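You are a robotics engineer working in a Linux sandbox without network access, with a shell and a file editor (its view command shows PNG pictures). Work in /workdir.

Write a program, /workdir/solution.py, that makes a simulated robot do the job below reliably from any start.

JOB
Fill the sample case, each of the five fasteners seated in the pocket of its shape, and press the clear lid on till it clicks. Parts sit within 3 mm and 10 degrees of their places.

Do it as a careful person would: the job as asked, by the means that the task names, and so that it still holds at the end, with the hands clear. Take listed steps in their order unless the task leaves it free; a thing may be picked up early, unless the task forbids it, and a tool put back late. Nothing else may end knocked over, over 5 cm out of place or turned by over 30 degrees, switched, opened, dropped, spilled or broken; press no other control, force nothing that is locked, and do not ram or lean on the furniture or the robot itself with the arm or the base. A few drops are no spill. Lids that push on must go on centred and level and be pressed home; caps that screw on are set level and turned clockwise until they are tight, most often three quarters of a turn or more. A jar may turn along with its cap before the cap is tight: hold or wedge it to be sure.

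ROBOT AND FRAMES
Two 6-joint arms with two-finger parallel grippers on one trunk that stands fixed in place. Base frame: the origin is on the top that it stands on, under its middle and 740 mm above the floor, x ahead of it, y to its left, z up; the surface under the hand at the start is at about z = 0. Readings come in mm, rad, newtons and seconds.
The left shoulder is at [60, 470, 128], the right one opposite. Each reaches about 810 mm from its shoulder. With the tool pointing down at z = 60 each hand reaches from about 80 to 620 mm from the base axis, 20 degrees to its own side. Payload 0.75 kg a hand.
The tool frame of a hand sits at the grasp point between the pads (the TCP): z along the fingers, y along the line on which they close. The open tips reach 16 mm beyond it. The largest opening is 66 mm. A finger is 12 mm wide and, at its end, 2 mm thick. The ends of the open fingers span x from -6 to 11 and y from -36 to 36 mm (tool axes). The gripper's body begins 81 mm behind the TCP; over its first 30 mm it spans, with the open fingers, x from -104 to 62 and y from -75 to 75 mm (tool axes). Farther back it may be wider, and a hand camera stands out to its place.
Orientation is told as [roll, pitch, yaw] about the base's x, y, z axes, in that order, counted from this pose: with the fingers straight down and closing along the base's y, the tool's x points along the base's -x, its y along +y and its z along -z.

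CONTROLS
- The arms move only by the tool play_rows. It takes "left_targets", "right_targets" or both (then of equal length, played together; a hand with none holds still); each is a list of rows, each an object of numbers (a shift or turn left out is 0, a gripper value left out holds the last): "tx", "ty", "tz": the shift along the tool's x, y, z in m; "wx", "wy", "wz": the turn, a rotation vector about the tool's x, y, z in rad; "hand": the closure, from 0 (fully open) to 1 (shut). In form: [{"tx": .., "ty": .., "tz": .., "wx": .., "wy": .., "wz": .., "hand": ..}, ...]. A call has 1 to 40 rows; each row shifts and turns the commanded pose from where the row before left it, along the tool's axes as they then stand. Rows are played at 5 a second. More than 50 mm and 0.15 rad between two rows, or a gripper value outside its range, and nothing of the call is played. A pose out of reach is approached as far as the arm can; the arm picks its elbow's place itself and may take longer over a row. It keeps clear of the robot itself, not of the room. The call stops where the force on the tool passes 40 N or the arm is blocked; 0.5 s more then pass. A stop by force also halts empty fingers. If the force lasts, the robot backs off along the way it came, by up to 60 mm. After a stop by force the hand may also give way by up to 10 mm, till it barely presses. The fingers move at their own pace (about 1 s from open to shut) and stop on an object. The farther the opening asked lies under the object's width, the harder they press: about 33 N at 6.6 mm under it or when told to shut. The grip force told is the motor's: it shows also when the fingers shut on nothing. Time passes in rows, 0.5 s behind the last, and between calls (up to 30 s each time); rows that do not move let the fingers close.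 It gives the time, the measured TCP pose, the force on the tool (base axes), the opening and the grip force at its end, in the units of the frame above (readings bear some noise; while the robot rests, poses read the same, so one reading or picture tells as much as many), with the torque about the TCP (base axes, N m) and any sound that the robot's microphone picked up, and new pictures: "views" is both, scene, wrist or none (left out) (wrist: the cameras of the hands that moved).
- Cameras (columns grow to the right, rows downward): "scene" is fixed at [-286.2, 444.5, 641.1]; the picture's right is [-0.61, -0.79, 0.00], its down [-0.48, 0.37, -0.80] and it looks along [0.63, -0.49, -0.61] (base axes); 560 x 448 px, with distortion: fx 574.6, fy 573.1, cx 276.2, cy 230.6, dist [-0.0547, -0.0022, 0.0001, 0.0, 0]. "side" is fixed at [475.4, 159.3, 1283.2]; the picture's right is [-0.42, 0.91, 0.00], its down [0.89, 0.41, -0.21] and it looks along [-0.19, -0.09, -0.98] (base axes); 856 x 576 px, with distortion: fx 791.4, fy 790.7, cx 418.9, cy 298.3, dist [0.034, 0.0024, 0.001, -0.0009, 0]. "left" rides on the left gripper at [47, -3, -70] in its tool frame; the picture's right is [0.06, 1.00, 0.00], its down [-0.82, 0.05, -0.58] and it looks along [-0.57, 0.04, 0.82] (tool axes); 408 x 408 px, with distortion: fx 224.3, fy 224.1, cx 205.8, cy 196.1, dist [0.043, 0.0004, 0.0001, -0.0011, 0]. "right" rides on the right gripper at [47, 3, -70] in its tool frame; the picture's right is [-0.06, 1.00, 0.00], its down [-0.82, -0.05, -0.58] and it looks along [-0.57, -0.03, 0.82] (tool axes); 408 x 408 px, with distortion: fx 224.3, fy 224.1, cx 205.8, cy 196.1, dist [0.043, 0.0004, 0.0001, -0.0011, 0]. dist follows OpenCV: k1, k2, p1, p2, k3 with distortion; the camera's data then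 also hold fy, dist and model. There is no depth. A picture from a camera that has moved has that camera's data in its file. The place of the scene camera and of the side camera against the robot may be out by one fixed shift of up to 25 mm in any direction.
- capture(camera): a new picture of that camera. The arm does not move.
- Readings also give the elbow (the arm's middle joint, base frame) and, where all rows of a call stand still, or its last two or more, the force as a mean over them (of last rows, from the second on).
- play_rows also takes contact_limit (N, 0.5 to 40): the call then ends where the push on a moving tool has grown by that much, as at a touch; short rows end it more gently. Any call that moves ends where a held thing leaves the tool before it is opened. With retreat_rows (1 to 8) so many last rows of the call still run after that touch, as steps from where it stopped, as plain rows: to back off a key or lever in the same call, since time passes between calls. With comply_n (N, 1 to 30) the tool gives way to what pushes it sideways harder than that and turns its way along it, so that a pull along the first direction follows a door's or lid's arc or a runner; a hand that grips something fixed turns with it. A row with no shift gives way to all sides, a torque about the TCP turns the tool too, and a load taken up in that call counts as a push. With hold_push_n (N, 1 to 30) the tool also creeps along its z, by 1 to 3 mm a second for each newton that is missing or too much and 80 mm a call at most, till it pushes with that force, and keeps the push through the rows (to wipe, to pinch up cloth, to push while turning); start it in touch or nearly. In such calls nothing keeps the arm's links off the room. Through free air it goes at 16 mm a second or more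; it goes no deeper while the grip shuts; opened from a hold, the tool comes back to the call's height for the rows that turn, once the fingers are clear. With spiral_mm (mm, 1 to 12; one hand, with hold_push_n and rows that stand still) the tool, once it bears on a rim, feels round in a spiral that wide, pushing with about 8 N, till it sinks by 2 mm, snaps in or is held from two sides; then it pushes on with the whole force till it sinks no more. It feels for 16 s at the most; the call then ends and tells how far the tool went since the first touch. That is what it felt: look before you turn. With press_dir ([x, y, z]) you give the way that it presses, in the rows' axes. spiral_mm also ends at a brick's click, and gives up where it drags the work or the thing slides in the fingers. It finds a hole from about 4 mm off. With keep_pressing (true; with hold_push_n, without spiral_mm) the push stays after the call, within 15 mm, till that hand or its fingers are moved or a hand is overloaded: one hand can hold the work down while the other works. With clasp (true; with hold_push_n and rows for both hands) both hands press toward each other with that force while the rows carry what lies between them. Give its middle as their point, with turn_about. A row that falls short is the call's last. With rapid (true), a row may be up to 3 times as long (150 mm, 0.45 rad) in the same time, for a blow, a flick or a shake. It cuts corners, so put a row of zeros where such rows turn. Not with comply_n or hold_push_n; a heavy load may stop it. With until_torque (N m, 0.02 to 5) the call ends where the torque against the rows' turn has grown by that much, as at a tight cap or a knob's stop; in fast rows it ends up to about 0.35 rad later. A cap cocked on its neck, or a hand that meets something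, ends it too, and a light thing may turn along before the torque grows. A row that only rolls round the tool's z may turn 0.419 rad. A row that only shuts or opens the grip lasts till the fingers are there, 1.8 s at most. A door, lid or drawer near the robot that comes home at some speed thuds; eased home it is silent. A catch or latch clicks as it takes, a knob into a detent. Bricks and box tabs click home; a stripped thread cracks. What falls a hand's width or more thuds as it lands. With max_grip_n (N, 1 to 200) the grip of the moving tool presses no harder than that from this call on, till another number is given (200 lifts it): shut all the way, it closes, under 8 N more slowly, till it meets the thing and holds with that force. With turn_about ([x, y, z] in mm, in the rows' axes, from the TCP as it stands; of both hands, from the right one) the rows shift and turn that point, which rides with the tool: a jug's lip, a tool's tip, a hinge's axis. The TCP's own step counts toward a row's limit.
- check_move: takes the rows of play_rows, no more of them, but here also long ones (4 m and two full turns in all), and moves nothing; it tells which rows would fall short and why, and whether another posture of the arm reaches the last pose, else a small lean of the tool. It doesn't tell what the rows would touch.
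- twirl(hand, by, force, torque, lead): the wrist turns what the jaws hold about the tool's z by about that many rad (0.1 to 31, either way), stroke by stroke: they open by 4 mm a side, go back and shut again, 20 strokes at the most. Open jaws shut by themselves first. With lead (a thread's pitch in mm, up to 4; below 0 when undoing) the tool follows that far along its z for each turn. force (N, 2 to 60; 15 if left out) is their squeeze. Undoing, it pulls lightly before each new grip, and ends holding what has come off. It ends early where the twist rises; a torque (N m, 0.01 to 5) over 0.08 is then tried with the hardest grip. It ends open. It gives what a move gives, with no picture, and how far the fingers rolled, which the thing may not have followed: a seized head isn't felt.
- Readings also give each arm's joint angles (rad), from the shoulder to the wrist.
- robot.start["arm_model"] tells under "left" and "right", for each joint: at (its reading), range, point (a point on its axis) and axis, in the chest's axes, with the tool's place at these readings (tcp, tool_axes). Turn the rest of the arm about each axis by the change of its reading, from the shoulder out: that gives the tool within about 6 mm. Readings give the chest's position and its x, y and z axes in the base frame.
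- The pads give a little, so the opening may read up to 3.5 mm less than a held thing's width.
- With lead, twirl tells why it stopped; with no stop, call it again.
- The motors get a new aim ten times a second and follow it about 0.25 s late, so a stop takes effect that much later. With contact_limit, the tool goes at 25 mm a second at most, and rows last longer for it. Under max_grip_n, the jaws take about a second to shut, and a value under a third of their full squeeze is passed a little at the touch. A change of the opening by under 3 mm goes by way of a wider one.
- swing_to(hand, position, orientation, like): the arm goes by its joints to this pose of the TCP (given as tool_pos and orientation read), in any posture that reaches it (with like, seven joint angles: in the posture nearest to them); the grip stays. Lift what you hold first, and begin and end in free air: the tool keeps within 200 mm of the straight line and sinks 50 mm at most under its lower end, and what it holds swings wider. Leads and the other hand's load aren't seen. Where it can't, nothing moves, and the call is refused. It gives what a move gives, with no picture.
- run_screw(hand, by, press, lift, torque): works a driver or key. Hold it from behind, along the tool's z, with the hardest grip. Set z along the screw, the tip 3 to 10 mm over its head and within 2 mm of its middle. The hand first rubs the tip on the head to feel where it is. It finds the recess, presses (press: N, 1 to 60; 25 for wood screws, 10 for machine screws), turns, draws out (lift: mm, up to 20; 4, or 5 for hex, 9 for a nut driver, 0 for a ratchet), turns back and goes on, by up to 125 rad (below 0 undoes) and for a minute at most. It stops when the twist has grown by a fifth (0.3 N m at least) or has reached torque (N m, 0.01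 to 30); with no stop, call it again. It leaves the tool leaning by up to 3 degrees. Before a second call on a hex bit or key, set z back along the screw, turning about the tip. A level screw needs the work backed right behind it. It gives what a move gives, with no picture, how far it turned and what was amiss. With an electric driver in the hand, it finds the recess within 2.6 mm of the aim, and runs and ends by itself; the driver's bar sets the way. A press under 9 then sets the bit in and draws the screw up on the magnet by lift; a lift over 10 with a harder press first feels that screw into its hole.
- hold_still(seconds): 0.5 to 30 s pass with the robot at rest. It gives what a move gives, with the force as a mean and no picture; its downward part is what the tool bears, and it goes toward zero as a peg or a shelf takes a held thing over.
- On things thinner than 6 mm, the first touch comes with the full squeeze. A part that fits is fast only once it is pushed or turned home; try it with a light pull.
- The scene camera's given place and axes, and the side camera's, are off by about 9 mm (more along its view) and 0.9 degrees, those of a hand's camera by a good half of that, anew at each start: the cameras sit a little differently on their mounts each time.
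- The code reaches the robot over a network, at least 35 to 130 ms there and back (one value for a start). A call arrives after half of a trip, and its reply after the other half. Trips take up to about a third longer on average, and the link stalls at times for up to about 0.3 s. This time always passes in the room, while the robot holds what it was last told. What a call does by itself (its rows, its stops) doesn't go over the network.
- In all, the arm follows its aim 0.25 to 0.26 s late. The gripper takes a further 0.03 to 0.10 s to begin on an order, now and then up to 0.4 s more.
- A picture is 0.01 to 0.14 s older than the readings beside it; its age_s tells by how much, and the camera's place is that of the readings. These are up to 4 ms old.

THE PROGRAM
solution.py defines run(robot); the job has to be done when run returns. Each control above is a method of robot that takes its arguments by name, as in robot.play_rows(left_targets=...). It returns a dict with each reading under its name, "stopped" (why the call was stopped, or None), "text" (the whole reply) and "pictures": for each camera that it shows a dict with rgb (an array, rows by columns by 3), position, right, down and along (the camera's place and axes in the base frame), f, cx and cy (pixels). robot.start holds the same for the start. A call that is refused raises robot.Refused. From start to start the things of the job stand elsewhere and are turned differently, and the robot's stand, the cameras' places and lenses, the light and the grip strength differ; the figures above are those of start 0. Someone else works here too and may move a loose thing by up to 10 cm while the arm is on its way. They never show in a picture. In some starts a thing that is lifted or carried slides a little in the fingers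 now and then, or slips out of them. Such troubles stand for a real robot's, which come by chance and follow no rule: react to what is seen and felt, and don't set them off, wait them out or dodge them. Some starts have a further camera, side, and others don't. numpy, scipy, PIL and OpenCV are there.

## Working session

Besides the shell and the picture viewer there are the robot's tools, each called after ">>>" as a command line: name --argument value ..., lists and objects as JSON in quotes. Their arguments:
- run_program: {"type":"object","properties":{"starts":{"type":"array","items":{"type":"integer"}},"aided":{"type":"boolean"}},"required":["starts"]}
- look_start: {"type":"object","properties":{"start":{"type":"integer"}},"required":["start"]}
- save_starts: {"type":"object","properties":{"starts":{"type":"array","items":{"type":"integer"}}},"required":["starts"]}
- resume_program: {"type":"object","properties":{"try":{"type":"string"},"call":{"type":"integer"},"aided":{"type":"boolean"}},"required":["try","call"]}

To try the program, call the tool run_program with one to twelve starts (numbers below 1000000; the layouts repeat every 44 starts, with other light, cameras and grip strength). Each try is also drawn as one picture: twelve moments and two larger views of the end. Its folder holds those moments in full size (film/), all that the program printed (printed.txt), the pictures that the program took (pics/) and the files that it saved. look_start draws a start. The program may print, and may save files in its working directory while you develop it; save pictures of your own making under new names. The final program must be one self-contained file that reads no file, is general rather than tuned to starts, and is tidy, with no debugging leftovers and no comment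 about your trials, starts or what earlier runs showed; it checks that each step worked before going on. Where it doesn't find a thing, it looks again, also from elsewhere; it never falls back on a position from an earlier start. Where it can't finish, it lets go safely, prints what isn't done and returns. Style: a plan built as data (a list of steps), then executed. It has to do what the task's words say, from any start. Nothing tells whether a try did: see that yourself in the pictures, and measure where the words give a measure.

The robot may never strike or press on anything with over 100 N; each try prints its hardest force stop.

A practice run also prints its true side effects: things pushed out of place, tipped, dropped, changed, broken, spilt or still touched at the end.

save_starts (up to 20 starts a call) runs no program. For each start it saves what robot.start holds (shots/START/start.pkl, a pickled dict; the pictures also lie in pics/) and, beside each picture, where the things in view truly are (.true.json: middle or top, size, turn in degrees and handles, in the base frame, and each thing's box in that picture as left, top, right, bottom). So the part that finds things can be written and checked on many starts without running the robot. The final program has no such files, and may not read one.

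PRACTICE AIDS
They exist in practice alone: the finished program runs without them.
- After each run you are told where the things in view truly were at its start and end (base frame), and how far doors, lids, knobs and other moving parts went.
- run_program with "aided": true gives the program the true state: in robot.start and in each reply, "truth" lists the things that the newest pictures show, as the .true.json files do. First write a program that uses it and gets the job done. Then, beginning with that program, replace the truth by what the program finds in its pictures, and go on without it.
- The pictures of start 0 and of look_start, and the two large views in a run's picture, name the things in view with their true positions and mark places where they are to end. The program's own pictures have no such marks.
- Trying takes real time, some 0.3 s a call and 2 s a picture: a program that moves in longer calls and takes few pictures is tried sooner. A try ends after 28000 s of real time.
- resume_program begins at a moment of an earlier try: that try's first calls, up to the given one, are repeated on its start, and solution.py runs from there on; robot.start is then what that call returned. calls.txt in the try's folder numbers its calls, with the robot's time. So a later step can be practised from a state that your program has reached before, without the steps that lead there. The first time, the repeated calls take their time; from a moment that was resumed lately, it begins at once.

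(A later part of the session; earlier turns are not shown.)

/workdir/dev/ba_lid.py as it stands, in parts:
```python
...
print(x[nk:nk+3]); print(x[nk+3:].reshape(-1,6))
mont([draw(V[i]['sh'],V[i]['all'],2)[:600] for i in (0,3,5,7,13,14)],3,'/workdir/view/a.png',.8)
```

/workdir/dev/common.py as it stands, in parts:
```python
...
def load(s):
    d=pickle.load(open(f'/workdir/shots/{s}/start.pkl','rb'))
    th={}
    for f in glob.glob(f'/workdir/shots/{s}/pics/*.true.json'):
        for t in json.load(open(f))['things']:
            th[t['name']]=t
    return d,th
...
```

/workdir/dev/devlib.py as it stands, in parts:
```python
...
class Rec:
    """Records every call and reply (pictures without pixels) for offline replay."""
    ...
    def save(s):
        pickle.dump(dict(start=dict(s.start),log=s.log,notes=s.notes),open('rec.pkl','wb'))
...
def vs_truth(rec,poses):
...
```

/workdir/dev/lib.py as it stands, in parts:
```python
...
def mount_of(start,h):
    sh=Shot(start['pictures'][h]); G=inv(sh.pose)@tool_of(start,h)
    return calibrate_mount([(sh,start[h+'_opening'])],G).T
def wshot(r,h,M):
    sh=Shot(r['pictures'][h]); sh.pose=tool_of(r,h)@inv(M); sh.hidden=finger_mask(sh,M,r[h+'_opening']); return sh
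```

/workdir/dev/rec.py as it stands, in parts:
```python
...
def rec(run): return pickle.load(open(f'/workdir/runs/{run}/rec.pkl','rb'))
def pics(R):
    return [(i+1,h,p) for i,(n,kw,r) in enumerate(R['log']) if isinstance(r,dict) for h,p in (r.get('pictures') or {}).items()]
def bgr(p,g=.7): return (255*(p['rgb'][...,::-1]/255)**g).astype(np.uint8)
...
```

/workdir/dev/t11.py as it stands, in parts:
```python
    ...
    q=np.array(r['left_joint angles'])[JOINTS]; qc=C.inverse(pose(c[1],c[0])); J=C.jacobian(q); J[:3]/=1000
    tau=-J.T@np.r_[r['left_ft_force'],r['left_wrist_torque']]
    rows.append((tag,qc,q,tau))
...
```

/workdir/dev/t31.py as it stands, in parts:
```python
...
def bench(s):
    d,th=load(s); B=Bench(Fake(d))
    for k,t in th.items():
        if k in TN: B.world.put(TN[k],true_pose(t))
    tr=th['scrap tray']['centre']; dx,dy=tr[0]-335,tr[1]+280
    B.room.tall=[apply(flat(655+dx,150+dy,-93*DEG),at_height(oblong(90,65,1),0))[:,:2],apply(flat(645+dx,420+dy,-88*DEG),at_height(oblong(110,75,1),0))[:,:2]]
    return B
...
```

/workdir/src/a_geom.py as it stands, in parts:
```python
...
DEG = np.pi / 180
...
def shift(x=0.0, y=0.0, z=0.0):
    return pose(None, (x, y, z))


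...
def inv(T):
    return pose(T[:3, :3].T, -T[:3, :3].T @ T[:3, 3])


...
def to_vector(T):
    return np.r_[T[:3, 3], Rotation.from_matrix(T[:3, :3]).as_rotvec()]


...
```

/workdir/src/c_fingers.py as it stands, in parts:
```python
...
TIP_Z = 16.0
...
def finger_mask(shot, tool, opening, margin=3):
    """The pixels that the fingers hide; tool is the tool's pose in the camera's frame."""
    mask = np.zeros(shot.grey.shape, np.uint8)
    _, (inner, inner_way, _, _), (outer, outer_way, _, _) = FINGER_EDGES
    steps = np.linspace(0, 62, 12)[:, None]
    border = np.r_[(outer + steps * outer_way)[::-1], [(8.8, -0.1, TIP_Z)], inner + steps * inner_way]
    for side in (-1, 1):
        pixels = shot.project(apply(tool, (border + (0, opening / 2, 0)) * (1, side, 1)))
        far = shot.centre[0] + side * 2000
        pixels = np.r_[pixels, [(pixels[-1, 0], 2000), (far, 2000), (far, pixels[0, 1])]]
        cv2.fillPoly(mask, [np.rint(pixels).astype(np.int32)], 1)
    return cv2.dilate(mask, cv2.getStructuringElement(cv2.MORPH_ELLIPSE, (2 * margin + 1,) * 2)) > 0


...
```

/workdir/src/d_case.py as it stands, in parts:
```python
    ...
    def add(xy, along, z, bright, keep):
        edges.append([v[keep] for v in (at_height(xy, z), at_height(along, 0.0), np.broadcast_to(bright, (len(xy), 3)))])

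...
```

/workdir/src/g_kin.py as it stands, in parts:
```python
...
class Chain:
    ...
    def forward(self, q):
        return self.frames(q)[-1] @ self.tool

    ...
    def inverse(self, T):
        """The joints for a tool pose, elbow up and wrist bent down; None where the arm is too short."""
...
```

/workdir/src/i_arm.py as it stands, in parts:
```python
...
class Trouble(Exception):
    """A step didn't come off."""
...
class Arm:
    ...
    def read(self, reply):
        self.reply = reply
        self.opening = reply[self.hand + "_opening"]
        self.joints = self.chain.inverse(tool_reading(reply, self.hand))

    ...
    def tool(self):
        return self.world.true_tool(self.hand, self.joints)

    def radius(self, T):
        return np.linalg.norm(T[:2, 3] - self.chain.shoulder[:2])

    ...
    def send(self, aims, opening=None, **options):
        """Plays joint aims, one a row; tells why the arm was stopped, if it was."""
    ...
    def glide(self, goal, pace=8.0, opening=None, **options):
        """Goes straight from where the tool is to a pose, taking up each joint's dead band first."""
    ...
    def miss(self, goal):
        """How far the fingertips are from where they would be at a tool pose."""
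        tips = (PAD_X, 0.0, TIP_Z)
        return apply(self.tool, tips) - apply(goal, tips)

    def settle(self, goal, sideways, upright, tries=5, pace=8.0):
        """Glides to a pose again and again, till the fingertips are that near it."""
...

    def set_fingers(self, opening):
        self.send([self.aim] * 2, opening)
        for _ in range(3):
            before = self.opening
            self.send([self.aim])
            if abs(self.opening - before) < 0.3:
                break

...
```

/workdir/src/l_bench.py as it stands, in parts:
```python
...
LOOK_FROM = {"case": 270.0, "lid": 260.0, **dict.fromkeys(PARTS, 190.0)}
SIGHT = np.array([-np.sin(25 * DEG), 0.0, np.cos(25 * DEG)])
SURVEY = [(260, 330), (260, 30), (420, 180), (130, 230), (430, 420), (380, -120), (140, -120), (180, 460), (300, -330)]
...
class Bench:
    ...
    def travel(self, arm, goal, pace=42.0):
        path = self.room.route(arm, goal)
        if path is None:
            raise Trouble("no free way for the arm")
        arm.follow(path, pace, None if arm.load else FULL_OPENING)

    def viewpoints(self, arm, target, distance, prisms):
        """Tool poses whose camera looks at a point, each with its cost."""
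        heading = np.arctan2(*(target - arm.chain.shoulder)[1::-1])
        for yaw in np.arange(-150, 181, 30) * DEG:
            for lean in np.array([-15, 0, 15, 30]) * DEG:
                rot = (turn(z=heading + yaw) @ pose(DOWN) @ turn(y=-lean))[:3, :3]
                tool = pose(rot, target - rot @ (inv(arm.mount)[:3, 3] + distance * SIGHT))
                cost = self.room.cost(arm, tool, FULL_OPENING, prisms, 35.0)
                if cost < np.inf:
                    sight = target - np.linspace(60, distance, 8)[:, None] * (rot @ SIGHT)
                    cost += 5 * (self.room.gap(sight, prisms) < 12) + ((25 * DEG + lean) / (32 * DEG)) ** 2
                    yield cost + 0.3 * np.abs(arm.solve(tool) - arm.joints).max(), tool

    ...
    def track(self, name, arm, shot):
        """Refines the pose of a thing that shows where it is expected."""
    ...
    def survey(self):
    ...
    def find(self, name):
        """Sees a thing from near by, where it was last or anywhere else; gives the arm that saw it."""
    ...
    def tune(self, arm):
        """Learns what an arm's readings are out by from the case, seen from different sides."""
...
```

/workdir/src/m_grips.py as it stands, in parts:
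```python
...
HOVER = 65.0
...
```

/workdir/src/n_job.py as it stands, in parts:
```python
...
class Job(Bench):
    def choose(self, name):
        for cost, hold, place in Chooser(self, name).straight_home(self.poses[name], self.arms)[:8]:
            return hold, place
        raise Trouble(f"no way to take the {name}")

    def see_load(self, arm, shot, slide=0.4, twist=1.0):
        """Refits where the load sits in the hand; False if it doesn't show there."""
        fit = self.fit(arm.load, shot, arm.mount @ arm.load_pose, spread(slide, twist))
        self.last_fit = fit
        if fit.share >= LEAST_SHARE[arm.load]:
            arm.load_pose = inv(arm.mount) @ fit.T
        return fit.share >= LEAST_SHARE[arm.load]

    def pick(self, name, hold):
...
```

```bash
cd /workdir && cat src/m_grips.py src/n_job.py dev/devlib.py dev/mk.sh dev/lib.py dev/rec.py dev/common.py dev/t31.py
```

```text
# ---------------------------------------------------------------- choosing how to take hold

# For each thing: the hand's turn against it, the width between the pads, and how much worse that hold is.
GRIPS = {
    "buckle": [(0, 31.8, 0.0), (180, 31.8, 0.0), (90, 49.8, 0.5), (270, 49.8, 0.5)],
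    "cube": [(angle, 19.0, 0.0) for angle in range(0, 360, 90)],
    "two-hole": [(0, 19.9, 0.0), (180, 19.9, 0.0), (90, 35.8, 3.0), (270, 35.8, 3.0)],
    "ball": [(angle, 19.0, 0.0) for angle in range(0, 360, 30)],
    "wheel": [(90, 33.4, 0.0), (270, 33.4, 0.0)],
    "lid": [(0, 13.7, 0.0), (180, 13.7, 0.0)],
}
LEANS = np.array([0, 10, -10, 20, -20, 30, -30, 40]) * DEG
HOVER = 65.0


class Hold:
    """A way for an arm to hold a thing: the tool's pose in the thing's frame."""

    def __init__(self, name, arm, angle, width, lean, cost):
        self.arm, self.width, self.cost = arm, width, cost
        self.opening = min(width + 17, FULL_OPENING)
        self.tips = LID_TOP + 3.0 if name == "lid" else 5.0
        height = self.tips + 4 * np.cos(lean) + 5 * abs(np.sin(lean))
        self.tool = shift(z=height) @ turn(z=angle * DEG) @ pose(DOWN) @ turn(y=-lean) @ shift(-PAD_X, 0, 4 - TIP_Z)


def places(name):
    """The poses in the case's frame at which a thing is home."""
    home = shift(z=PLATE_TOP) if name == "lid" else shift(*POCKETS[name][0], POCKET_FLOOR)
    return [home @ turn(z=yaw) for yaw in np.arange(0, 2 * np.pi - 0.01, PERIODS[name] or 30 * DEG)]


class Chooser:
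    """Ranks the ways to bring a thing home, or to where it can be taken better."""

    def __init__(self, bench, name):
        self.bench, self.name, self.room = bench, name, bench.room
        self.prisms = self.room.prisms([name])
        self.beside_case = self.room.prisms([name, "case"] + list(bench.seated) * (name == "lid"))

    def cost(self, hold, at, prisms):
        """What it costs to come straight down to a thing at this pose."""
        tool = at @ hold.tool
        return max(self.room.cost(hold.arm, tool, hold.opening, prisms),
                   self.room.strain(hold.arm, hold.arm.solve(shift(z=HOVER + 5) @ tool)))

    def holds(self, at, arms):
        out = []
        for arm in arms:
            for angle, width, worse in GRIPS[self.name]:
                for lean in LEANS:
                    hold = Hold(self.name, arm, angle, width, lean, worse + (lean / (20 * DEG)) ** 2)
                    hold.cost += self.cost(hold, at, self.beside_case if at[2, 3] > 5 else self.prisms)
                    out.append(hold)
        return sorted((hold for hold in out if hold.cost < np.inf), key=lambda hold: hold.cost)

    def homes(self, hold):
        """The thing's places in the case for a hold, each with its cost; better where the camera faces the case."""
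        case = self.bench.poses["case"]
        for place in places(self.name):
            cost = self.cost(hold, case @ place, self.beside_case)
            ahead = apply(place @ hold.tool, (-45.0, 0.0, 0.0))
            if cost < np.inf:
                yield cost + (self.name != "lid") * max(outside(BLOCK, ahead) + 10, 0) / 40, place

    def straight_home(self, at, arms):
        """(cost, hold, place), cheapest first."""
        ways = [(hold.cost + cost + (hold.arm.hand == "right"), hold, place)
                for hold in self.holds(at, arms)[:40] for cost, place in self.homes(hold)]
        return sorted(ways, key=lambda way: way[0])


# ---------------------------------------------------------------- the job

class Job(Bench):

    def choose(self, name):
        for cost, hold, place in Chooser(self, name).straight_home(self.poses[name], self.arms)[:8]:
            return hold, place
        raise Trouble(f"no way to take the {name}")

    def see_load(self, arm, shot, slide=0.4, twist=1.0):
        """Refits where the load sits in the hand; False if it doesn't show there."""
        fit = self.fit(arm.load, shot, arm.mount @ arm.load_pose, spread(slide, twist))
        self.last_fit = fit
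        if fit.share >= LEAST_SHARE[arm.load]:
            arm.load_pose = inv(arm.mount) @ fit.T
        return fit.share >= LEAST_SHARE[arm.load]

    def pick(self, name, hold):
        arm, planned = hold.arm, self.poses[name]
        self.make_way(arm)
        self.travel(arm, shift(z=HOVER) @ planned @ hold.tool)
        if not self.observe(name, arm, arm.look()):
            raise Trouble(f"the {name} has gone")

        def goal(height):
            return levelled(self.poses[name], self.poses[name][2, 3] + height) @ hold.tool

        above = SOLIDS[name][-1][1] - hold.tips + 7
        arm.glide(goal(above + 5), 15.0, hold.opening)
        arm.settle(goal(above), 2.0, 3.0, 3)
        if not self.track(name, arm, arm.look()):
            raise Trouble(f"the {name} has gone")
        arm.settle(goal(above), 1.2, 3.0, 3)
        arm.glide(goal(1.0), 6.0)
        arm.settle(goal(0.0), 1.5, 0.8, 3, 3.0)
        arm.set_fingers(0.0)
        if not -4.5 < arm.opening - hold.width < 2.5:
            raise Trouble(f"the fingers missed the {name}")
        lying = inv(arm.tool) @ self.poses[name]
        squared = inv(hold.tool)
        arm.load, arm.load_pose = name, pose(squared[:3, :3], (lying[0, 3], 0.0, lying[2, 3]))
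        if not self.see_load(arm, arm.look(), (1.5, 1.5, 0.3), (2.0, 2.0, 3.0)):
            raise Trouble(f"the {name} doesn't show in the hand")
        del self.poses[name]


import pickle, time
class Rec:
    """Records every call and reply (pictures without pixels) for offline replay."""
    def __init__(s,robot):
        s.robot=robot; s.start=robot.start; s.Refused=robot.Refused; s.log=[]; s.notes=[]; s.last=robot.start; s.truth={}
        s.note_truth(robot.start)
    def note_truth(s,r):
        for t in r.get('truth') or []: s.truth[t['name']]=t
    def __getattr__(s,name):
        def call(**kw):
            try: r=getattr(s.robot,name)(**kw)
            except s.Refused as e:
                s.log.append((name,kw,str(e))); raise
            s.log.append((name,kw,dict(r))); s.note_truth(r)
            if 'time' in r: s.last=r
            return r
        return call
    def save(s):
        pickle.dump(dict(start=dict(s.start),log=s.log,notes=s.notes),open('rec.pkl','wb'))
TN={'sample case':'case','two-hole stopper':'two-hole','ball stopper':'ball','wheel stopper':'wheel','strap buckle':'buckle','cube stopper':'cube','case lid':'lid'}
def vs_truth(rec,poses):
    out=[]
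    for k,t in rec.truth.items():
        n=TN.get(k)
        if n:
            if n not in poses: out.append(n+':none'); continue
            T=poses[n]; out.append('%s:(%.0f,%.0f,%.0f°)'%(n,T[0,3]-t['centre'][0],T[1,3]-t['centre'][1],wrap(yaw_of(T)-t['yaw']*DEG,PERIODS[n] or .01)/DEG))
    return ' '.join(sorted(out))
#!/bin/bash
# experiment build: library + recorder + given file
cat /workdir/src/[a-y]_*.py /workdir/dev/devlib.py /workdir/dev/$1 > /workdir/solution.py
import sys, glob, pickle, os
sys.path.insert(0,'/workdir/dev')
from common import load
from mont import mont
for _f in sorted(glob.glob('/workdir/src/[a-y]_*.py')): exec(compile(open(_f).read(),_f,'exec'))
np.set_printoptions(precision=2,suppress=True,linewidth=170)
def tool_of(r,h): return pose(Rotation.from_euler('xyz',r[h+'_orientation']).as_matrix()@DOWN,r[h+'_tool_pos'])
def true_pose(t): return flat(t['centre'][0],t['centre'][1],t['yaw']*DEG)
def draw(sh,pts,scale=3,gamma=.7,cols=((0,0,255),(0,255,0),(255,255,0),(255,0,255))):
    im=cv2.resize((255*(sh.rgb[...,::-1]/255)**gamma).astype(np.uint8),None,fx=scale,fy=scale,interpolation=cv2.INTER_CUBIC)
    for u,c in zip(pts,cols):
        for q in u: cv2.circle(im,tuple(int(v) for v in np.rint(np.clip(q,-50,2000)*scale+(scale-1)/2)),1,c,-1)
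    return im
def mount_of(start,h):
    sh=Shot(start['pictures'][h]); G=inv(sh.pose)@tool_of(start,h)
    return calibrate_mount([(sh,start[h+'_opening'])],G).T
def wshot(r,h,M):
    sh=Shot(r['pictures'][h]); sh.pose=tool_of(r,h)@inv(M); sh.hidden=finger_mask(sh,M,r[h+'_opening']); return sh
from lib import *
exec(open('/workdir/dev/devlib.py').read())
def rec(run): return pickle.load(open(f'/workdir/runs/{run}/rec.pkl','rb'))
def pics(R):
    return [(i+1,h,p) for i,(n,kw,r) in enumerate(R['log']) if isinstance(r,dict) for h,p in (r.get('pictures') or {}).items()]
def bgr(p,g=.7): return (255*(p['rgb'][...,::-1]/255)**g).astype(np.uint8)
class Replay:
    """Feeds recorded replies back to a program; raises EOFError when the calls differ or run out."""
    class Refused(Exception): pass
    def __init__(s,R,strict=True): s.start=R['start']; s.log=R['log']; s.i=0; s.strict=strict
    def __getattr__(s,name):
        def call(**kw):
            if s.i>=len(s.log): raise EOFError('end')
            n,k,r=s.log[s.i]
            if n!=name or (s.strict and set(k)!=set(kw)): raise EOFError(f'call {s.i+1}: {n} {list(k)} vs {name} {list(kw)}')
            s.i+=1
            if isinstance(r,str): raise s.Refused(r)
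            return r
        return call
def aims(R,h):
    """(call, aims per row, joints after) by dead reckoning"""
    C=Chain(R['start'],h); T=tool_reading(R['start'],h); out=[]
    for i,(n,kw,r) in enumerate(R['log']):
        if n=='play_rows' and h+'_targets' in kw:
            qs=[]
            for row in kw[h+'_targets']:
                T=T@from_vector(np.array([row.get(k,0) for k in ('tx','ty','tz','wx','wy','wz')])*[1000,1000,1000,1,1,1]); qs.append(C.inverse(T))
            out.append((i+1,np.array(qs),C.inverse(tool_reading(r,h)),r))
            if r['stopped']: T=tool_reading(r,h)
    return C,out
import pickle, json, glob, os, sys
import numpy as np, cv2
def load(s):
    d=pickle.load(open(f'/workdir/shots/{s}/start.pkl','rb'))
    th={}
    for f in glob.glob(f'/workdir/shots/{s}/pics/*.true.json'):
        for t in json.load(open(f))['things']:
            th[t['name']]=t
    return d,th
def project(cam,P):
    P=np.asarray(P,float)
    R=np.array([cam['right'],cam['down'],cam['along']])
    q=(P-np.array(cam['position']))@R.T
    x=q[...,0]/q[...,2]; y=q[...,1]/q[...,2]
    k1,k2,p1,p2,k3=cam['dist']
    r2=x*x+y*y; g=1+k1*r2+k2*r2*r2+k3*r2**3
    xd=x*g+2*p1*x*y+p2*(r2+2*x*x); yd=y*g+p1*(r2+2*y*y)+2*p2*x*y
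    return np.stack([cam['f']*xd+cam['cx'],cam['fy']*yd+cam['cy']],-1)
def ortho(cam,c,yaw,w,h,z,s):
    a=np.radians(yaw)
    u,v=np.meshgrid((np.arange(int(w*s))+.5)/s-w/2,h/2-(np.arange(int(h*s))+.5)/s)
    P=np.stack([c[0]+u*np.cos(a)-v*np.sin(a),c[1]+u*np.sin(a)+v*np.cos(a),np.full_like(u,z)],-1)
    uv=project(cam,P).astype(np.float32)
    return cv2.remap(cam['rgb'],uv[...,0],uv[...,1],cv2.INTER_CUBIC)
from lib import *
import json,time
exec(open('/workdir/dev/devlib.py').read())
class Fake:
    def __init__(s,st): s.start=st
def bench(s):
    d,th=load(s); B=Bench(Fake(d))
    for k,t in th.items():
        if k in TN: B.world.put(TN[k],true_pose(t))
    tr=th['scrap tray']['centre']; dx,dy=tr[0]-335,tr[1]+280
    B.room.tall=[apply(flat(655+dx,150+dy,-93*DEG),at_height(oblong(90,65,1),0))[:,:2],apply(flat(645+dx,420+dy,-88*DEG),at_height(oblong(110,75,1),0))[:,:2]]
    return B
if __name__=='__main__':
  for s in range(44):
    B=bench(s); line=''
    for n in (*PARTS,'lid'):
        c=Chooser(B,n); w=c.straight_home(B.poses[n],B.arms)
        if w and w[0][0]<4: line+=' %s %s%.0f'%(n[:2],w[0][1].arm.hand[0],w[0][0])
        else:
            h=c.holds(B.poses[n],B.arms)
            line+=' [%s %s pick %s]'%(n,'%s%.1f'%(w[0][1].arm.hand[0],w[0][0]) if w else 'none','%s%.1f'%(h[0].arm.hand[0],h[0].cost) if h else 'NONE')
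    print(s,line)
```

```bash
cd /workdir && cat dev/e8.py dev/e10.py; ls runs; ls shots | head -60 | tr '\n' ' '
```

```text
def run(robot):
    R=Rec(robot); J=Job(R); rng=np.random.default_rng(1); out=open('exp.txt','w')
    def P(*a): print(*a,file=out,flush=True)
    np.set_printoptions(precision=2,suppress=True,linewidth=170)
    def vec(T): v=to_vector(T); return np.r_[v[:3],v[3:]/DEG]
    try:
        J.survey(); J.tune(J.arms[0])
        for n in ('cube','buckle','two-hole','wheel','ball'):
            J.find(n); hold,place=J.choose(n); arm=hold.arm
            try: J.pick(n,hold)
            except Trouble as e:
                P(n,'trouble',e,arm.opening); arm.set_fingers(66); arm.load=None; arm.glide(shift(z=60)@arm.tool); continue
            P(n,'picked t=%.0f'%R.last['time'],arm.opening,vec(hold.tool@arm.load_pose),J.last_fit.share,J.last_fit.good)
            def goal(h,d=np.eye(4)): return J.poses['case']@shift(z=h)@place@d@inv(arm.load_pose)
            def off(): return vec(inv(J.poses['case']@place)@arm.tool@arm.load_pose)
            def look(tag):
                sh=arm.look(); before=off(); a=J.see_load(arm,sh); f=J.last_fit; b=J.track('case',arm,sh)
                P('  ',tag,a,b,'%.2f'%f.share,'pred',before,'seen',off(),'F',arm.reply[arm.hand+'_ft_force']); return sh
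            J.travel(arm,goal(HOVER)); look('hover')
            arm.settle(goal(25),2,3,2,15); look('25')
            for k,rad in enumerate((0.0,0.7,1.1,1.5,2.0,2.5,0.0)):
                a=rng.uniform(0,6.28); d=shift(rad*np.cos(a),rad*np.sin(a))
                arm.settle(goal(7,d),0.6,1.5,4,4); look('near')
                n0=len(R.log); ok=arm.settle(goal(6.5,d),0.35,1.2,6,3); o=off()
                arm.glide(goal(-1.5,d)@inv(goal(6.5,d))@shift(z=6.5-o[2])@arm.tool if 0 else shift(z=-1.5-o[2])@arm.tool,2.0)
                P(' trial',rad,ok,len(R.log)-n0-1,'at',o); J.world.loosen('case',1.0,0.5); look('down')
                if k<6: arm.glide(shift(z=16)@arm.tool,4)
            arm.set_fingers(hold.opening); arm.load=None; arm.glide(shift(z=70)@arm.tool,10); J.seated[n]=place; J.poses[n]=J.poses['case']@place; arm.look()
    finally: R.save()
def run(robot):
    R=Rec(robot); J=Job(R); arm=J.arms[0]; out=[]
    J.make_way(arm)
    az=-45*DEG; r=380; B=rotation((0,0,az))
    goal=shift(60+r*np.cos(az),470+r*np.sin(az),100)@turn(z=az)@pose(DOWN)
    def P(): return B.T@(tool_reading(R.last,'left')[:3,3]-goal[:3,3])
    J.travel(arm,goal)
    for axis,sign in (('ty',1),('tx',-1),('tz',1)):
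        for size,n in ((0.3,1),(1.0,1),(0.2,5),(0.05,1)):
            R.play_rows(left_targets=[{axis:-sign*0.004}]*5+[{}]+[{axis:sign*0.002}]*5); ps=[P()]
            for k in range(14):
                R.play_rows(left_targets=[{axis:sign*size/1000}]*n); ps.append(P())
            out.append((axis,size,n,np.array(ps)))
            R.play_rows(left_targets=[{axis:sign*(10-14*size*n)/1000}])
    for amp,n in ((20,2),(20,10),(5,2)):
        ps=[]
        for k in range(12):
            R.play_rows(left_targets=[{'tz':-amp/n/1000}]*n+[{}]+[{'tz':amp/n/1000}]*n); ps.append(P())
        out.append(('cycle',amp,n,np.array(ps)))
    pickle.dump(out,open('out.pkl','wb')); R.save()
004_start24
005_start0
006_start39
007_start7
008_start28
008_start33
009_start39
010_start39
010_start7
011_start0
011_start14
012_start0
012_start14
013_start2
014_start39
014_start40
015_start39
0 1 10 11 12 13 14 15 16 17 18 19 2 20 21 22 23 24 25 26 27 28 29 3 30 31 32 33 34 35 36 37 38 39 4 40 41 42 43 5 6 7 8 9 
```

View /workdir/start0/pics/000_scene.png

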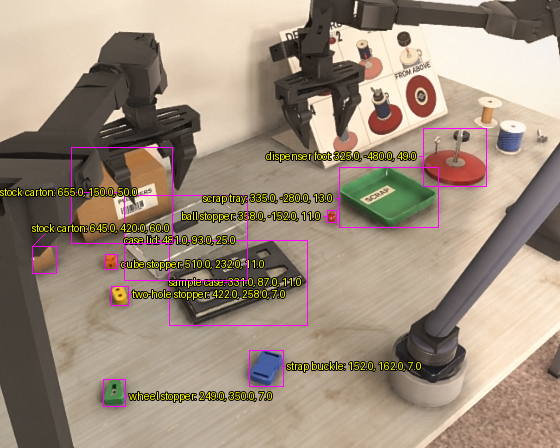

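```bash
cd /workdir && ls runs/013_start2 | head -20; ls view | tail -20; python3 -c "
import json,glob
for f in glob.glob('shots/14/pics/*scene*.true.json'):
    d=json.load(open(f)); 
    for t in d['things']: print(t)
    print({k:v for k,v in d.items() if k!='things'})
"; cat runs/013_start2/exp.txt | head -80
```

```text
calls.txt
exp.txt
film
film.png
pics
printed.txt
rec.pkl
solution.py
a.png
b.png
c.png
walls.png
{'name': 'sample case', 'centre': [254.0, 177.0, 11.0], 'size': [200.0, 118.0, 21.0], 'yaw': -77.0, 'tilt': 0, 'foot_top_z': [0.0, 21.0], 'box': [224, 192, 319, 293]}
{'name': 'two-hole stopper', 'centre': [93.0, 11.0, 7.0], 'size': [36.0, 20.0, 14.0], 'yaw': 129.0, 'tilt': 0, 'foot_top_z': [0.0, 14.0], 'box': [181, 320, 200, 338]}
{'name': 'ball stopper', 'centre': [197.0, -21.0, 11.0], 'size': [19.0, 19.0, 21.0], 'yaw': 31.0, 'tilt': 0, 'foot_top_z': [0.0, 21.0], 'box': [247, 333, 259, 344]}
{'name': 'wheel stopper', 'centre': [335.0, 437.0, 7.0], 'size': [34.0, 28.0, 14.0], 'yaw': -78.0, 'tilt': 0, 'foot_top_z': [0.0, 14.0], 'box': [281, 130, 295, 146]}
{'name': 'strap buckle', 'centre': [491.0, -79.0, 7.0], 'size': [50.0, 32.0, 13.0], 'yaw': 8.0, 'tilt': 0, 'foot_top_z': [0.0, 13.0], 'box': [413, 334, 447, 360]}
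{'name': 'cube stopper', 'centre': [530.0, 314.0, 11.0], 'size': [19.0, 19.0, 21.0], 'yaw': -102.0, 'tilt': 0, 'foot_top_z': [0.0, 21.0], 'box': [384, 164, 394, 173]}
{'name': 'case lid', 'centre': [436.0, 221.0, 25.0], 'size': [193.0, 111.0, 50.0], 'yaw': -97.0, 'tilt': 0, 'foot_top_z': [0.0, 50.0], 'box': [325, 164, 382, 230]}
{'name': 'scrap tray', 'centre': [335.0, -280.0, 13.0], 'size': [140.0, 140.0, 25.0], 'yaw': -90.0, 'tilt': 0, 'foot_top_z': [0.0, 25.0], 'box': [328, 430, 416, 466]}
{'name': 'stock carton', 'centre': [645.0, 420.0, 60.0], 'size': [220.0, 140.0, 120.0], 'yaw': -88.0, 'tilt': 0, 'foot_top_z': [0.0, 120.0], 'box': [381, 56, 491, 172]}
{'name': 'stock carton', 'centre': [655.0, 150.0, 50.0], 'size': [180.0, 120.0, 100.0], 'yaw': -93.0, 'tilt': 0, 'foot_top_z': [0.0, 100.0], 'box': [431, 159, 538, 269]}
{'time_s': 0.0}
cube picked t=33 17.8 [-0.27  0.19 -0.41  0.16 -0.37  0.08] 1.0 70
   hover True True 0.96 pred [ 3.7  -0.37 64.93 -0.02 -0.26 -0.07] seen [ 4.13 -0.36 65.28 -0.17  0.31 -0.15] F [-7.8, 1.0, -0.4]
   25 True True 1.00 pred [ 1.08  0.94 25.02  0.3  -0.16 -0.03] seen [ 1.07  0.87 25.22  0.24  0.08  0.12] F [2.1, -0.4, 2.8]
   near True True 1.00 pred [ 0.36  0.17  6.85 -0.19 -0.13  0.12] seen [ 0.27  0.16  6.97 -0.27  0.    0.35] F [0.4, -1.2, 3.1]
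 trial 0.0 True 0 at [ 0.27  0.16  6.97 -0.27  0.    0.35]
   down True True 0.93 pred [-0.08  0.41  1.08 -0.11  0.14  0.39] seen [ 0.11  0.35  0.97 -0.1   0.02  0.43] F [-1.4, -0.1, 9.9]
   near True True 1.00 pred [ 1.03 -0.1   7.68 -0.08  0.23 -0.07] seen [ 1.02  0.13  7.84 -0.23  0.35 -0.18] F [-5.5, 1.1, -1.3]
 trial 0.7 False 6 at [-0.1   0.34  6.38  0.11  0.24  0.29]
   down True True 1.00 pred [-0.12  1.45  2.91  0.38  0.3   0.44] seen [0.21 1.47 2.97 0.41 0.39 0.48] F [-1.5, 0.7, 9.0]
   near True True 1.00 pred [ 0.54  0.44  8.13 -0.08 -0.28 -0.1 ] seen [ 0.3   0.3   8.14  0.02 -0.3  -0.01] F [-0.5, -1.2, -2.3]
 trial 1.1 False 6 at [ 0.01  1.36  7.24  0.02  0.04 -0.12]
   down True True 1.00 pred [-1.1   1.79  3.88  0.42  0.45  0.04] seen [-1.15  1.59  3.96  0.37  0.51  0.02] F [-2.8, -0.2, 11.9]
   near True True 0.99 pred [ 1.18 -1.07  6.73  0.09  0.29 -0.4 ] seen [ 1.07 -1.02  6.75 -0.01  0.21 -0.42] F [2.3, -0.3, 2.1]
 trial 1.5 False 6 at [ 2.65 -2.61  5.25 -0.82  0.1  -0.54]
   down True True 1.00 pred [ 0.51  0.25  1.44 -0.02  0.62 -0.49] seen [ 0.44  0.26  1.5  -0.01  0.68 -0.41] F [1.5, 0.0, 7.1]
   near True True 1.00 pred [-2.09  1.34  6.09 -0.23  0.42  0.17] seen [-2.28  1.66  6.05 -0.28  0.3   0.2 ] F [6.3, -1.2, -2.4]
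 trial 2.0 False 6 at [ 0.35  1.75  6.18 -0.06 -0.15  0.08]
   down True True 1.00 pred [-0.06  2.4   4.1   0.1  -0.09  0.33] seen [-0.29  2.45  4.1  -0.12 -0.22  0.8 ] F [-1.8, 2.0, 15.4]
   near True True 1.00 pred [-2.07  1.37  6.45  0.19 -0.08  0.17] seen [-2.21  1.5   6.48  0.25 -0.1   0.05] F [0.8, -0.6, 1.8]
 trial 2.5 True 0 at [-2.21  1.5   6.48  0.25 -0.1   0.05]
   down True True 1.00 pred [-1.56  1.45  4.01  0.47 -0.22  0.36] seen [-1.46  1.36  3.97  0.39 -0.37  0.35] F [-3.4, -0.3, 15.3]
   near True True 1.00 pred [-0.    1.88  5.78  0.51 -0.04 -0.17] seen [ 0.07  1.84  5.73  0.62 -0.13 -0.02] F [7.4, -1.8, -1.2]
 trial 0.0 False 6 at [-1.44  0.1   5.78  0.23  0.16  0.16]
   down True True 1.00 pred [-0.3   0.91  2.99  0.39  0.44  0.07] seen [-0.47  0.95  3.07  0.48  0.49 -0.03] F [-2.6, 0.0, 11.1]
buckle picked t=138 30.8 [-0.84  0.2   0.84  0.57 -0.35  0.03] 0.9786096256684492 183
   hover True True 0.84 pred [ 3.78 -2.11 64.83 -0.32  0.23 -0.04] seen [ 4.08 -1.29 63.12 -1.07  2.3  -0.53] F [6.0, -0.5, 0.0]
   25 True True 0.81 pred [ 0.91 -0.87 26.78 -0.37 -0.07 -0.05] seen [ 0.88 -0.83 26.62 -0.38 -0.39  0.02] F [1.8, -0.7, 4.3]
   near True True 0.96 pred [-0.42 -0.37  7.13  0.03 -0.03  0.24] seen [-0.44 -0.41  6.83  0.34 -0.85  0.48] F [0.6, 0.7, 3.3]
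 trial 0.0 False 6 at [-0.2   1.34  5.17  0.36 -0.06 -0.33]
   down True True 1.00 pred [ 0.52  0.89  2.88  0.31 -0.16 -0.19] seen [0.1  1.02 3.11 1.44 0.07 0.2 ] F [-4.8, -2.2, 17.9]
   near True True 0.99 pred [ 0.35  0.6   7.19  0.09 -0.05  0.06] seen [ 0.43  0.53  7.19  0.45 -0.1   0.05] F [-1.0, 0.3, -3.0]
 trial 0.7 True 2 at [-0.52 -0.45  6.11 -0.21  0.14 -0.11]
   down True True 1.00 pred [-0.13  0.09  0.21  0.1  -0.35  0.06] seen [ 0.08  0.22  0.35  0.35 -0.94  0.15] F [-0.9, 0.4, 8.5]
   near True True 0.98 pred [ 0.23 -0.29  7.31 -0.18  0.34 -0.68] seen [ 0.41 -0.34  7.23 -0.25  0.   -0.71] F [-5.7, -0.4, -1.0]
 trial 1.1 False 6 at [ 1.87 -0.51  5.71  0.23 -0.22 -0.19]
   down True True 0.81 pred [ 0.81 -0.05  1.63  0.26 -0.66 -0.03] seen [ 2.45  0.07  1.65  0.13 -1.94 -0.  ] F [-6.0, -0.7, 10.9]
   near True True 0.99 pred [ 0.14 -1.48  6.21  0.02  0.1  -0.09] seen [-0.7  -1.63  6.55 -0.01 -3.06 -0.11] F [-0.2, 0.1, 1.9]
 trial 1.5 True 3 at [ 0.16 -1.48  6.48  0.1   0.27 -0.03]
   down True True 0.87 pred [ 0.5  -0.53  0.67  0.4   0.    0.22] seen [ 0.97 -0.45  0.61  0.07 -1.13  0.13] F [-1.0, 0.3, 9.1]
   near True True 0.98 pred [-0.21 -0.13  7.51 -0.24 -0.47 -0.08] seen [-0.09  0.34  7.48 -0.26 -0.78 -0.27] F [-0.5, -0.4, -3.9]
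 trial 2.0 False 6 at [-2.64  1.29  7.43  0.4  -0.1   0.04]
   down True True 0.99 pred [-1.79  0.67  3.52  0.58 -0.19  0.11] seen [-2.01  1.4   3.8   0.9   1.34 -0.28] F [-4.9, -2.3, 22.2]
   near True True 0.99 pred [-1.09  2.79  7.59  0.19 -0.06 -0.19] seen [-1.08  2.71  7.75  0.36  0.31 -0.13] F [-4.0, -0.2, -0.4]
 trial 2.5 True 1 at [-1.13  2.13  6.68  0.02 -0.08  0.33]
   down True True 0.98 pred [ 0.1   1.18  3.61 -0.26 -0.35  0.78] seen [ 0.01  1.26  3.77 -0.03 -0.41  0.8 ] F [-5.5, -1.9, 21.3]
   near True True 1.00 pred [ 0.51  0.23  6.45  0.2  -0.37 -0.22] seen [ 0.54  0.16  6.46  0.22 -0.39 -0.23] F [1.0, -0.9, 2.7]
 trial 0.0 False 6 at [ 0.22  0.39  6.46 -0.01  0.13 -0.05]
   down True True 0.98 pred [ 1.14  0.94  3.25  0.39 -0.26  0.24] seen [ 0.97  0.69  3.28  0.43 -0.27  0.26] F [-5.7, -0.4, 18.0]
two-hole picked t=235 18.8 [-0.93 -0.03  1.26 -0.69  1.81 -0.22] 0.945054945054945 86
   hover True True 0.95 pred [-4.13  2.06 65.72  0.2  -0.12 -0.3 ] seen [-3.84  2.63 66.1   0.42  0.15 -0.25] F [6.4, -0.9, 0.9]
   25 True True 0.92 pred [-0.3   0.66 26.05  0.22  0.17  0.4 ] seen [-0.13  0.85 26.35  0.28  0.43  0.76] F [0.9, -1.5, 3.2]
   near True True 0.96 pred [ 0.28  0.24  7.47  0.03 -0.12 -0.3 ] seen [ 0.31  0.29  7.5  -0.43 -0.04 -0.71] F [1.9, -1.1, 4.1]
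 trial 0.0 False 6 at [-1.42  0.27  6.83 -0.31  0.34  0.  ]
   down True True 0.85 pred [-1.65  0.34  2.14 -0.18  0.39 -0.35] seen [-1.68  0.72  2.86  0.43  0.91  0.69] F [-4.9, 2.4, 22.7]
   near True True 0.92 pred [-1.89 -0.66  6.48 -0.07  0.25  0.15] seen [-1.57 -0.54  6.82  0.13  0.75  0.32] F [5.7, -0.8, -1.0]
 trial 0.7 False 6 at [-2.26  0.2   6.97 -0.15  0.35 -0.23]
   down True True 0.79 pred [-2.38  0.1   3.56 -0.28  0.46 -0.09] seen [-2.32  0.14  3.77 -0.18  0.72 -0.04] F [-8.2, 1.1, 26.1]
   near True True 0.87 pred [ 1.1   1.01  6.83 -0.17 -0.08  0.09] seen [ 1.19  0.96  7.   -0.16  0.33 -0.46] F [1.2, 0.1, 3.2]
 trial 1.1 False 6 at [ 0.17  0.09  6.49 -0.21  0.15 -0.06]
   down True True 0.87 pred [-0.96 -0.9   3.8  -0.39  0.66  0.48] seen [-0.85 -0.85  3.89 -0.3   0.98  0.6 ] F [-4.9, -1.5, 23.6]
   near True True 0.93 pred [-0.88  0.42  7.74 -0.21 -0.05  0.2 ] seen [-0.74  0.44  7.76 -0.11  0.25  0.01] F [-1.0, 1.0, 2.1]
 trial 1.5 False 6 at [-2.47 -0.11  6.64 -0.27  0.12  0.46]
   down True True 0.76 pred [-3.55 -0.7   4.03 -0.63  0.65 -0.17] seen [-4.03 -0.52  3.94 -0.79  0.24  0.8 ] F [-4.4, -0.7, 23.8]
   near True True 0.81 pred [ 0.67  0.31  6.59 -0.1   0.04 -0.19] seen [ 0.8   0.27  6.71 -0.05  0.33 -0.18] F [5.8, -0.9, -2.0]
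 trial 2.0 True 1 at [ 0.78  1.97  7.17 -0.24  0.02  0.42]
   down True True 0.73 pred [-1.04  0.87  4.17 -0.55  0.55 -0.2 ] seen [-0.83  1.01  4.07 -0.59  0.57 -0.09] F [-5.3, 0.9, 31.4]
   near True True 0.78 pred [-0.43  1.61  6.68 -0.03 -0.13  0.09] seen [-0.37  1.51  6.69 -0.1   0.01 -0.06] F [-5.7, 1.2, -0.1]
 trial 2.5 True 1 at [-0.36  2.72  5.88 -0.15  0.06 -0.06]
   down True True 0.77 pred [-1.36  1.53  4.18 -0.38  0.53 -0.4 ] seen [-1.38  1.29  4.11 -0.37  0.53 -0.32] F [-3.4, 1.2, 24.0]
   near True True 0.81 pred [0.14 0.43 6.36 0.36 0.05 0.52] seen [0.16 0.41 6.52 0.3  0.37 0.24] F [0.3, -0.5, 2.5]
 trial 0.0 False 6 at [ 0.77 -0.52  7.58  0.16 -0.18 -0.59]
   down True True 0.81 pred [-0.91 -1.09  4.07 -0.32  0.43  0.43] seen [-1.13 -1.19  4.11 -0.32  0.57  0.55] F [-3.6, -1.1, 27.3]
wheel picked t=330 32.8 [ 0.18 -0.22  1.17  0.09 -0.51 -0.07] 0.9917355371900827 120
   hover True False 0.92 pred [-0.03 -2.39 66.68  0.04  0.14 -0.13] seen [-0.2  -2.63 65.35  1.37 -0.07 -0.33] F [-6.2, 1.8, -1.2]
   25 True False 0.95 pred [-0.49  0.22 24.89 -0.15  0.13 -0.05] seen [-0.56  0.51 24.17  0.54 -0.06  0.  ] F [3.9, -1.0, -1.0]
   near True False 0.97 pred [ 0.   -0.09  5.68 -0.17 -0.09  0.24] seen [ 0.06  0.02  5.39 -0.25 -0.25  0.31] F [7.0, -1.7, -1.2]
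 trial 0.0 True 0 at [ 0.06  0.02  5.39 -0.25 -0.25  0.31]
   down True True 0.98 pred [ 1.04  0.22  4.91 -0.07 -0.77  0.28] seen [ 1.12  0.67  4.77 -0.1  -0.73  0.05] F [-2.8, 0.4, 19.3]
   near True False 0.97 pred [ 1.48  0.83  7.06  0.34 -0.45 -0.04] seen [ 1.49  0.87  7.    0.22 -0.46 -0.07] F [0.5, -0.5, -3.1]
 trial 0.7 True 4 at [-0.41  0.02  5.9  -0.   -0.11  0.03]
```

```bash
cd /workdir && cat > dev/t40.py <<'E'
from rec import *
R=rec('013_start2'); P=pics(R); M=mount_of(R['start'],'left')
ims=[]
seen=set()
for i,h,p in P:
    r=R['log'][i-1][2]; o=round(r[h+'_opening']/3)
    if o in seen: continue
    seen.add(o)
    sh=wshot(r,h,M); im=bgr(p,.6).copy()
    c,_=cv2.findContours(sh.hidden.astype(np.uint8),cv2.RETR_LIST,cv2.CHAIN_APPROX_NONE); cv2.drawContours(im,c,-1,(0,255,0),1)
    cv2.putText(im,'%.0f'%r[h+'_opening'],(5,20),0,.7,(0,0,255),2); ims.append(im)
print(len(ims))
ims=ims[:6]
while len(ims)%3: ims.append(ims[0]*0)
cv2.imwrite('/workdir/view/a.png',np.vstack([np.hstack(ims[i:i+3]) for i in range(0,len(ims),3)]))
from t31 import bench
rs=[]
for s in range(44):
    B=bench(s); c=B.poses['case']; l=B.poses['lid']
    rs.append((s,int(c[0,3]),int(c[1,3]),int(B.arms[0].radius(c)),int(B.arms[0].radius(l))))
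print(rs)
E
cd dev && python3 t40.py
```

```text
7
[(0, 331, 87, 469, 564), (1, 227, 136, 373, 579), (2, 365, 426, 308, 458), (3, 190, 141, 353, 395), (4, 199, 101, 394, 457), (5, 226, 7, 491, 534), (6, 229, 63, 440, 390), (7, 275, 130, 402, 534), (8, 242, 169, 351, 369), (9, 108, 277, 198, 556), (10, 241, 163, 356, 596), (11, 117, 287, 191, 460), (12, 217, 92, 409, 549), (13, 201, 193, 310, 525), (14, 254, 177, 351, 450), (15, 204, 94, 402, 431), (16, 376, 332, 344, 464), (17, 199, 199, 304, 564), (18, 139, 262, 222, 609), (19, 218, 88, 413, 473), (20, 164, 203, 286, 386), (21, 362, 127, 456, 295), (22, 202, 106, 390, 416), (23, 194, 275, 236, 567), (24, 193, 166, 331, 528), (25, 57, 156, 314, 440), (26, 264, 80, 440, 490), (27, 198, 147, 351, 520), (28, 321, 113, 442, 485), (29, 305, 130, 418, 469), (30, 178, -50, 533, 294), (31, 267, 379, 226, 483), (32, 257, 125, 397, 505), (33, 293, 132, 410, 404), (34, 260, 203, 333, 566), (35, 422, 159, 477, 273), (36, 240, 78, 431, 467), (37, 227, 196, 320, 526), (38, 288, 153, 390, 518), (39, 280, 261, 303, 438), (40, 260, 267, 284, 460), (41, 222, 85, 417, 511), (42, 278, 120, 412, 434), (43, 131, -72, 546, 561)]
```

View /workdir/view/a.png

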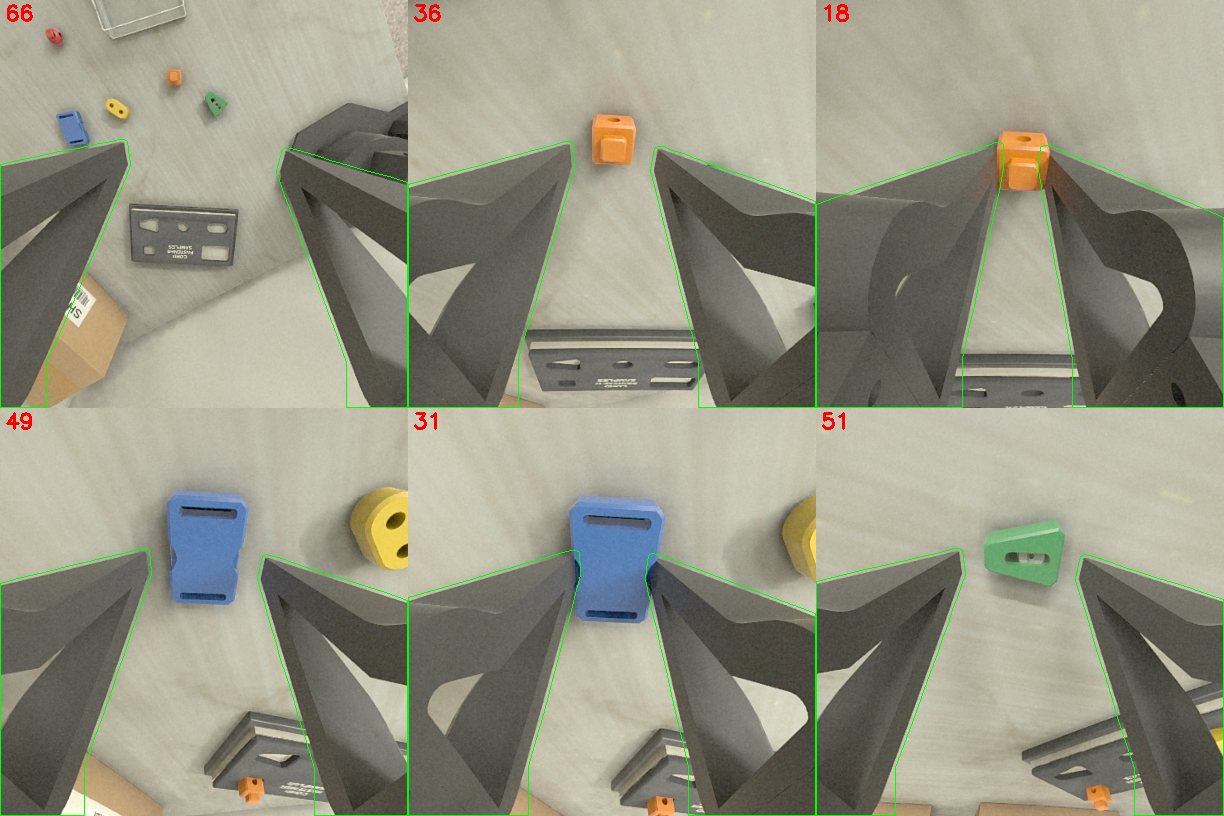

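```bash
cd /workdir && python3 - <<'E'
import re
p='src/c_fingers.py'; s=open(p).read()
s=s.replace("""    steps = np.linspace(0, 62, 12)[:, None]
    border = np.r_[(outer + steps * outer_way)[::-1], [(8.8, -0.1, TIP_Z)], inner + steps * inner_way]""",
"""    steps = np.linspace(0, 62, 12)[:, None]
    border = np.r_[(outer + 0.62 * steps * outer_way)[::-1], [(8.8, -0.1, TIP_Z)], inner + steps * inner_way]""")
open(p,'w').write(s)
p='src/l_bench.py'; s=open(p).read()
s=s.replace("SIGHT = np.array([-np.sin(25 * DEG), 0.0, np.cos(25 * DEG)])","SLANT = 14 * DEG\nSIGHT = np.array([-np.sin(SLANT), 0.0, np.cos(SLANT)])")
s=s.replace("((25 * DEG + lean) / (32 * DEG)) ** 2","((SLANT + lean) / (32 * DEG)) ** 2")
open(p,'w').write(s)
p='src/i_arm.py'; s=open(p).read()
s=s.replace('''    def set_fingers(self''','''    def nudge(self, step, **options):
        """Shifts the aim, in rows of a millimetre at most."""
        start = self.chain.forward(self.aim)
        shares = np.linspace(0, 1, 1 + int(np.ceil(np.linalg.norm(step) + 1e-6)))[1:]
        aims = [self.chain.inverse(shift(*share * np.asarray(step)) @ start) for share in shares]
        if any(aim is None for aim in aims):
            raise Trouble("the pose is out of reach")
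        return self.send(aims, **options)

    def set_fingers(self''')
open(p,'w').write(s)
E
cat > dev/e11.py <<'E'
def run(robot):
    R=Rec(robot); J=Job(R); out=open('exp.txt','w')
    def P(*a): print(*a,file=out,flush=True)
    np.set_printoptions(precision=2,suppress=True,linewidth=170)
    def vec(T): v=to_vector(T); return np.r_[v[:3],v[3:]/DEG]
    try:
        J.survey(); J.tune(J.arms[0]); n='lid'
        J.find(n); hold,place=J.choose(n); arm=hold.arm
        P(vs_truth(R,J.poses))
        try: J.pick(n,hold)
        except Trouble as e: P('trouble',e,arm.opening)
        P(n,'picked t=%.0f'%R.last['time'],len(R.log),arm.opening,vec(hold.tool@arm.load_pose),J.last_fit.share,J.last_fit.good)
        def goal(h,d=np.eye(4)): return J.poses['case']@shift(z=h)@place@d@inv(arm.load_pose)
        def off(): return vec(inv(J.poses['case']@place)@arm.tool@arm.load_pose)
        def look(tag):
            sh=arm.look(); before=off(); a=J.see_load(arm,sh); f=J.last_fit; b=J.track('case',arm,sh)
            P('  ',len(R.log),tag,a,b,'%.2f'%f.share,'pred',before,'seen',off(),'F',arm.reply[arm.hand+'_ft_force']); return sh
        J.travel(arm,goal(HOVER)); look('hover')
        arm.settle(goal(30),2,3,2,15); look('30')
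        arm.settle(goal(18),1,2,2,8); look('18')
        for k in range(8):
            m=arm.miss(goal(15)); P('   miss',m,off())
            if np.hypot(*m[:2])<0.4 and abs(m[2])<1: break
            arm.nudge(-0.8*m)
        look('15')
        for k in range(14):
            st=arm.nudge(np.array([0,0,-1.5])); P(len(R.log),off(),arm.reply['left_ft_force'],st,[l for l in arm.reply['text'].split('\n') if 'sound' in l.lower() or 'click' in l.lower()])
            if k%3==2: look('down')
            if arm.reply['left_ft_force'][2]>25: break
        look('end'); P(arm.reply['text'])
        arm.send([arm.aim]*10,hold_push_n=20); P(arm.reply['text']); look('20')
        arm.send([arm.aim]*10,hold_push_n=30); P(arm.reply['text']); look('30')
        arm.set_fingers(hold.opening); arm.load=None; arm.glide(shift(z=70)@arm.tool,10); arm.look()
    finally: R.save()
E
bash dev/mk.sh e11.py
```

```text
(no output)
```

>>> run_program --starts '[2]' --aided true

```text
start 2: the program crashed; ended at 38 s after 21 calls; force stops 0; side effects: none; picture: runs/016_start2/film.png
truly, at the start (base frame, mm): sample case middle [365.0, 426.0, 11.0], turned -35.0 degrees; two-hole stopper middle [328.0, 185.0, 7.0], turned -67.0 degrees; ball stopper middle [342.0, 68.0, 11.0], turned 161.0 degrees; wheel stopper middle [193.0, 257.0, 7.0], turned -77.0 degrees; strap buckle middle [407.0, 172.0, 7.0], turned 71.0 degrees; cube stopper middle [227.0, 196.0, 11.0], turned -36.0 degrees; case lid middle [195.0, 32.0, 25.0], turned -107.0 degrees; scrap tray middle [335.0, -280.0, 13.0], turned -90.0 degrees; stock carton middle [655.0, 150.0, 50.0], turned -93.0 degrees
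truly, at the end (base frame, mm): sample case middle [365.0, 426.0, 11.0], turned -35.0 degrees; two-hole stopper middle [328.0, 185.0, 7.0], turned -67.0 degrees; ball stopper middle [342.0, 68.0, 11.0], turned 161.0 degrees; wheel stopper middle [193.0, 257.0, 7.0], turned -77.0 degrees; strap buckle middle [407.0, 172.0, 7.0], turned 71.0 degrees; cube stopper middle [227.0, 196.0, 11.0], turned -36.0 degrees; case lid middle [143.0, 67.0, 25.0], turned -109.0 degrees; dispenser foot middle [325.0, -480.0, 49.0], turned -90.0 degrees; scrap tray middle [335.0, -280.0, 13.0], turned -90.0 degrees; leaflet middle [604.0, -480.0, 133.0], turned -90.0 degrees; spool middle [305.0, -650.0, 29.0], turned -90.0 degrees; empty spool middle [415.0, -720.0, 29.0], turned -90.0 degrees
Traceback (most recent call last):
  File "solution.py", line 1395, in run
    P(n,'picked t=%.0f'%R.last['time'],len(R.log),arm.opening,vec(hold.tool@arm.load_pose),J.last_fit.share,J.last_fit.good)
                                                                  ~~~~~~~~~^~~~~~~~~~~~~~
ValueError: matmul: Input operand 1 does not have enough dimensions (has 0, gufunc core with signature (n?,k),(k,m?)->(n?,m?) requires 1)
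```

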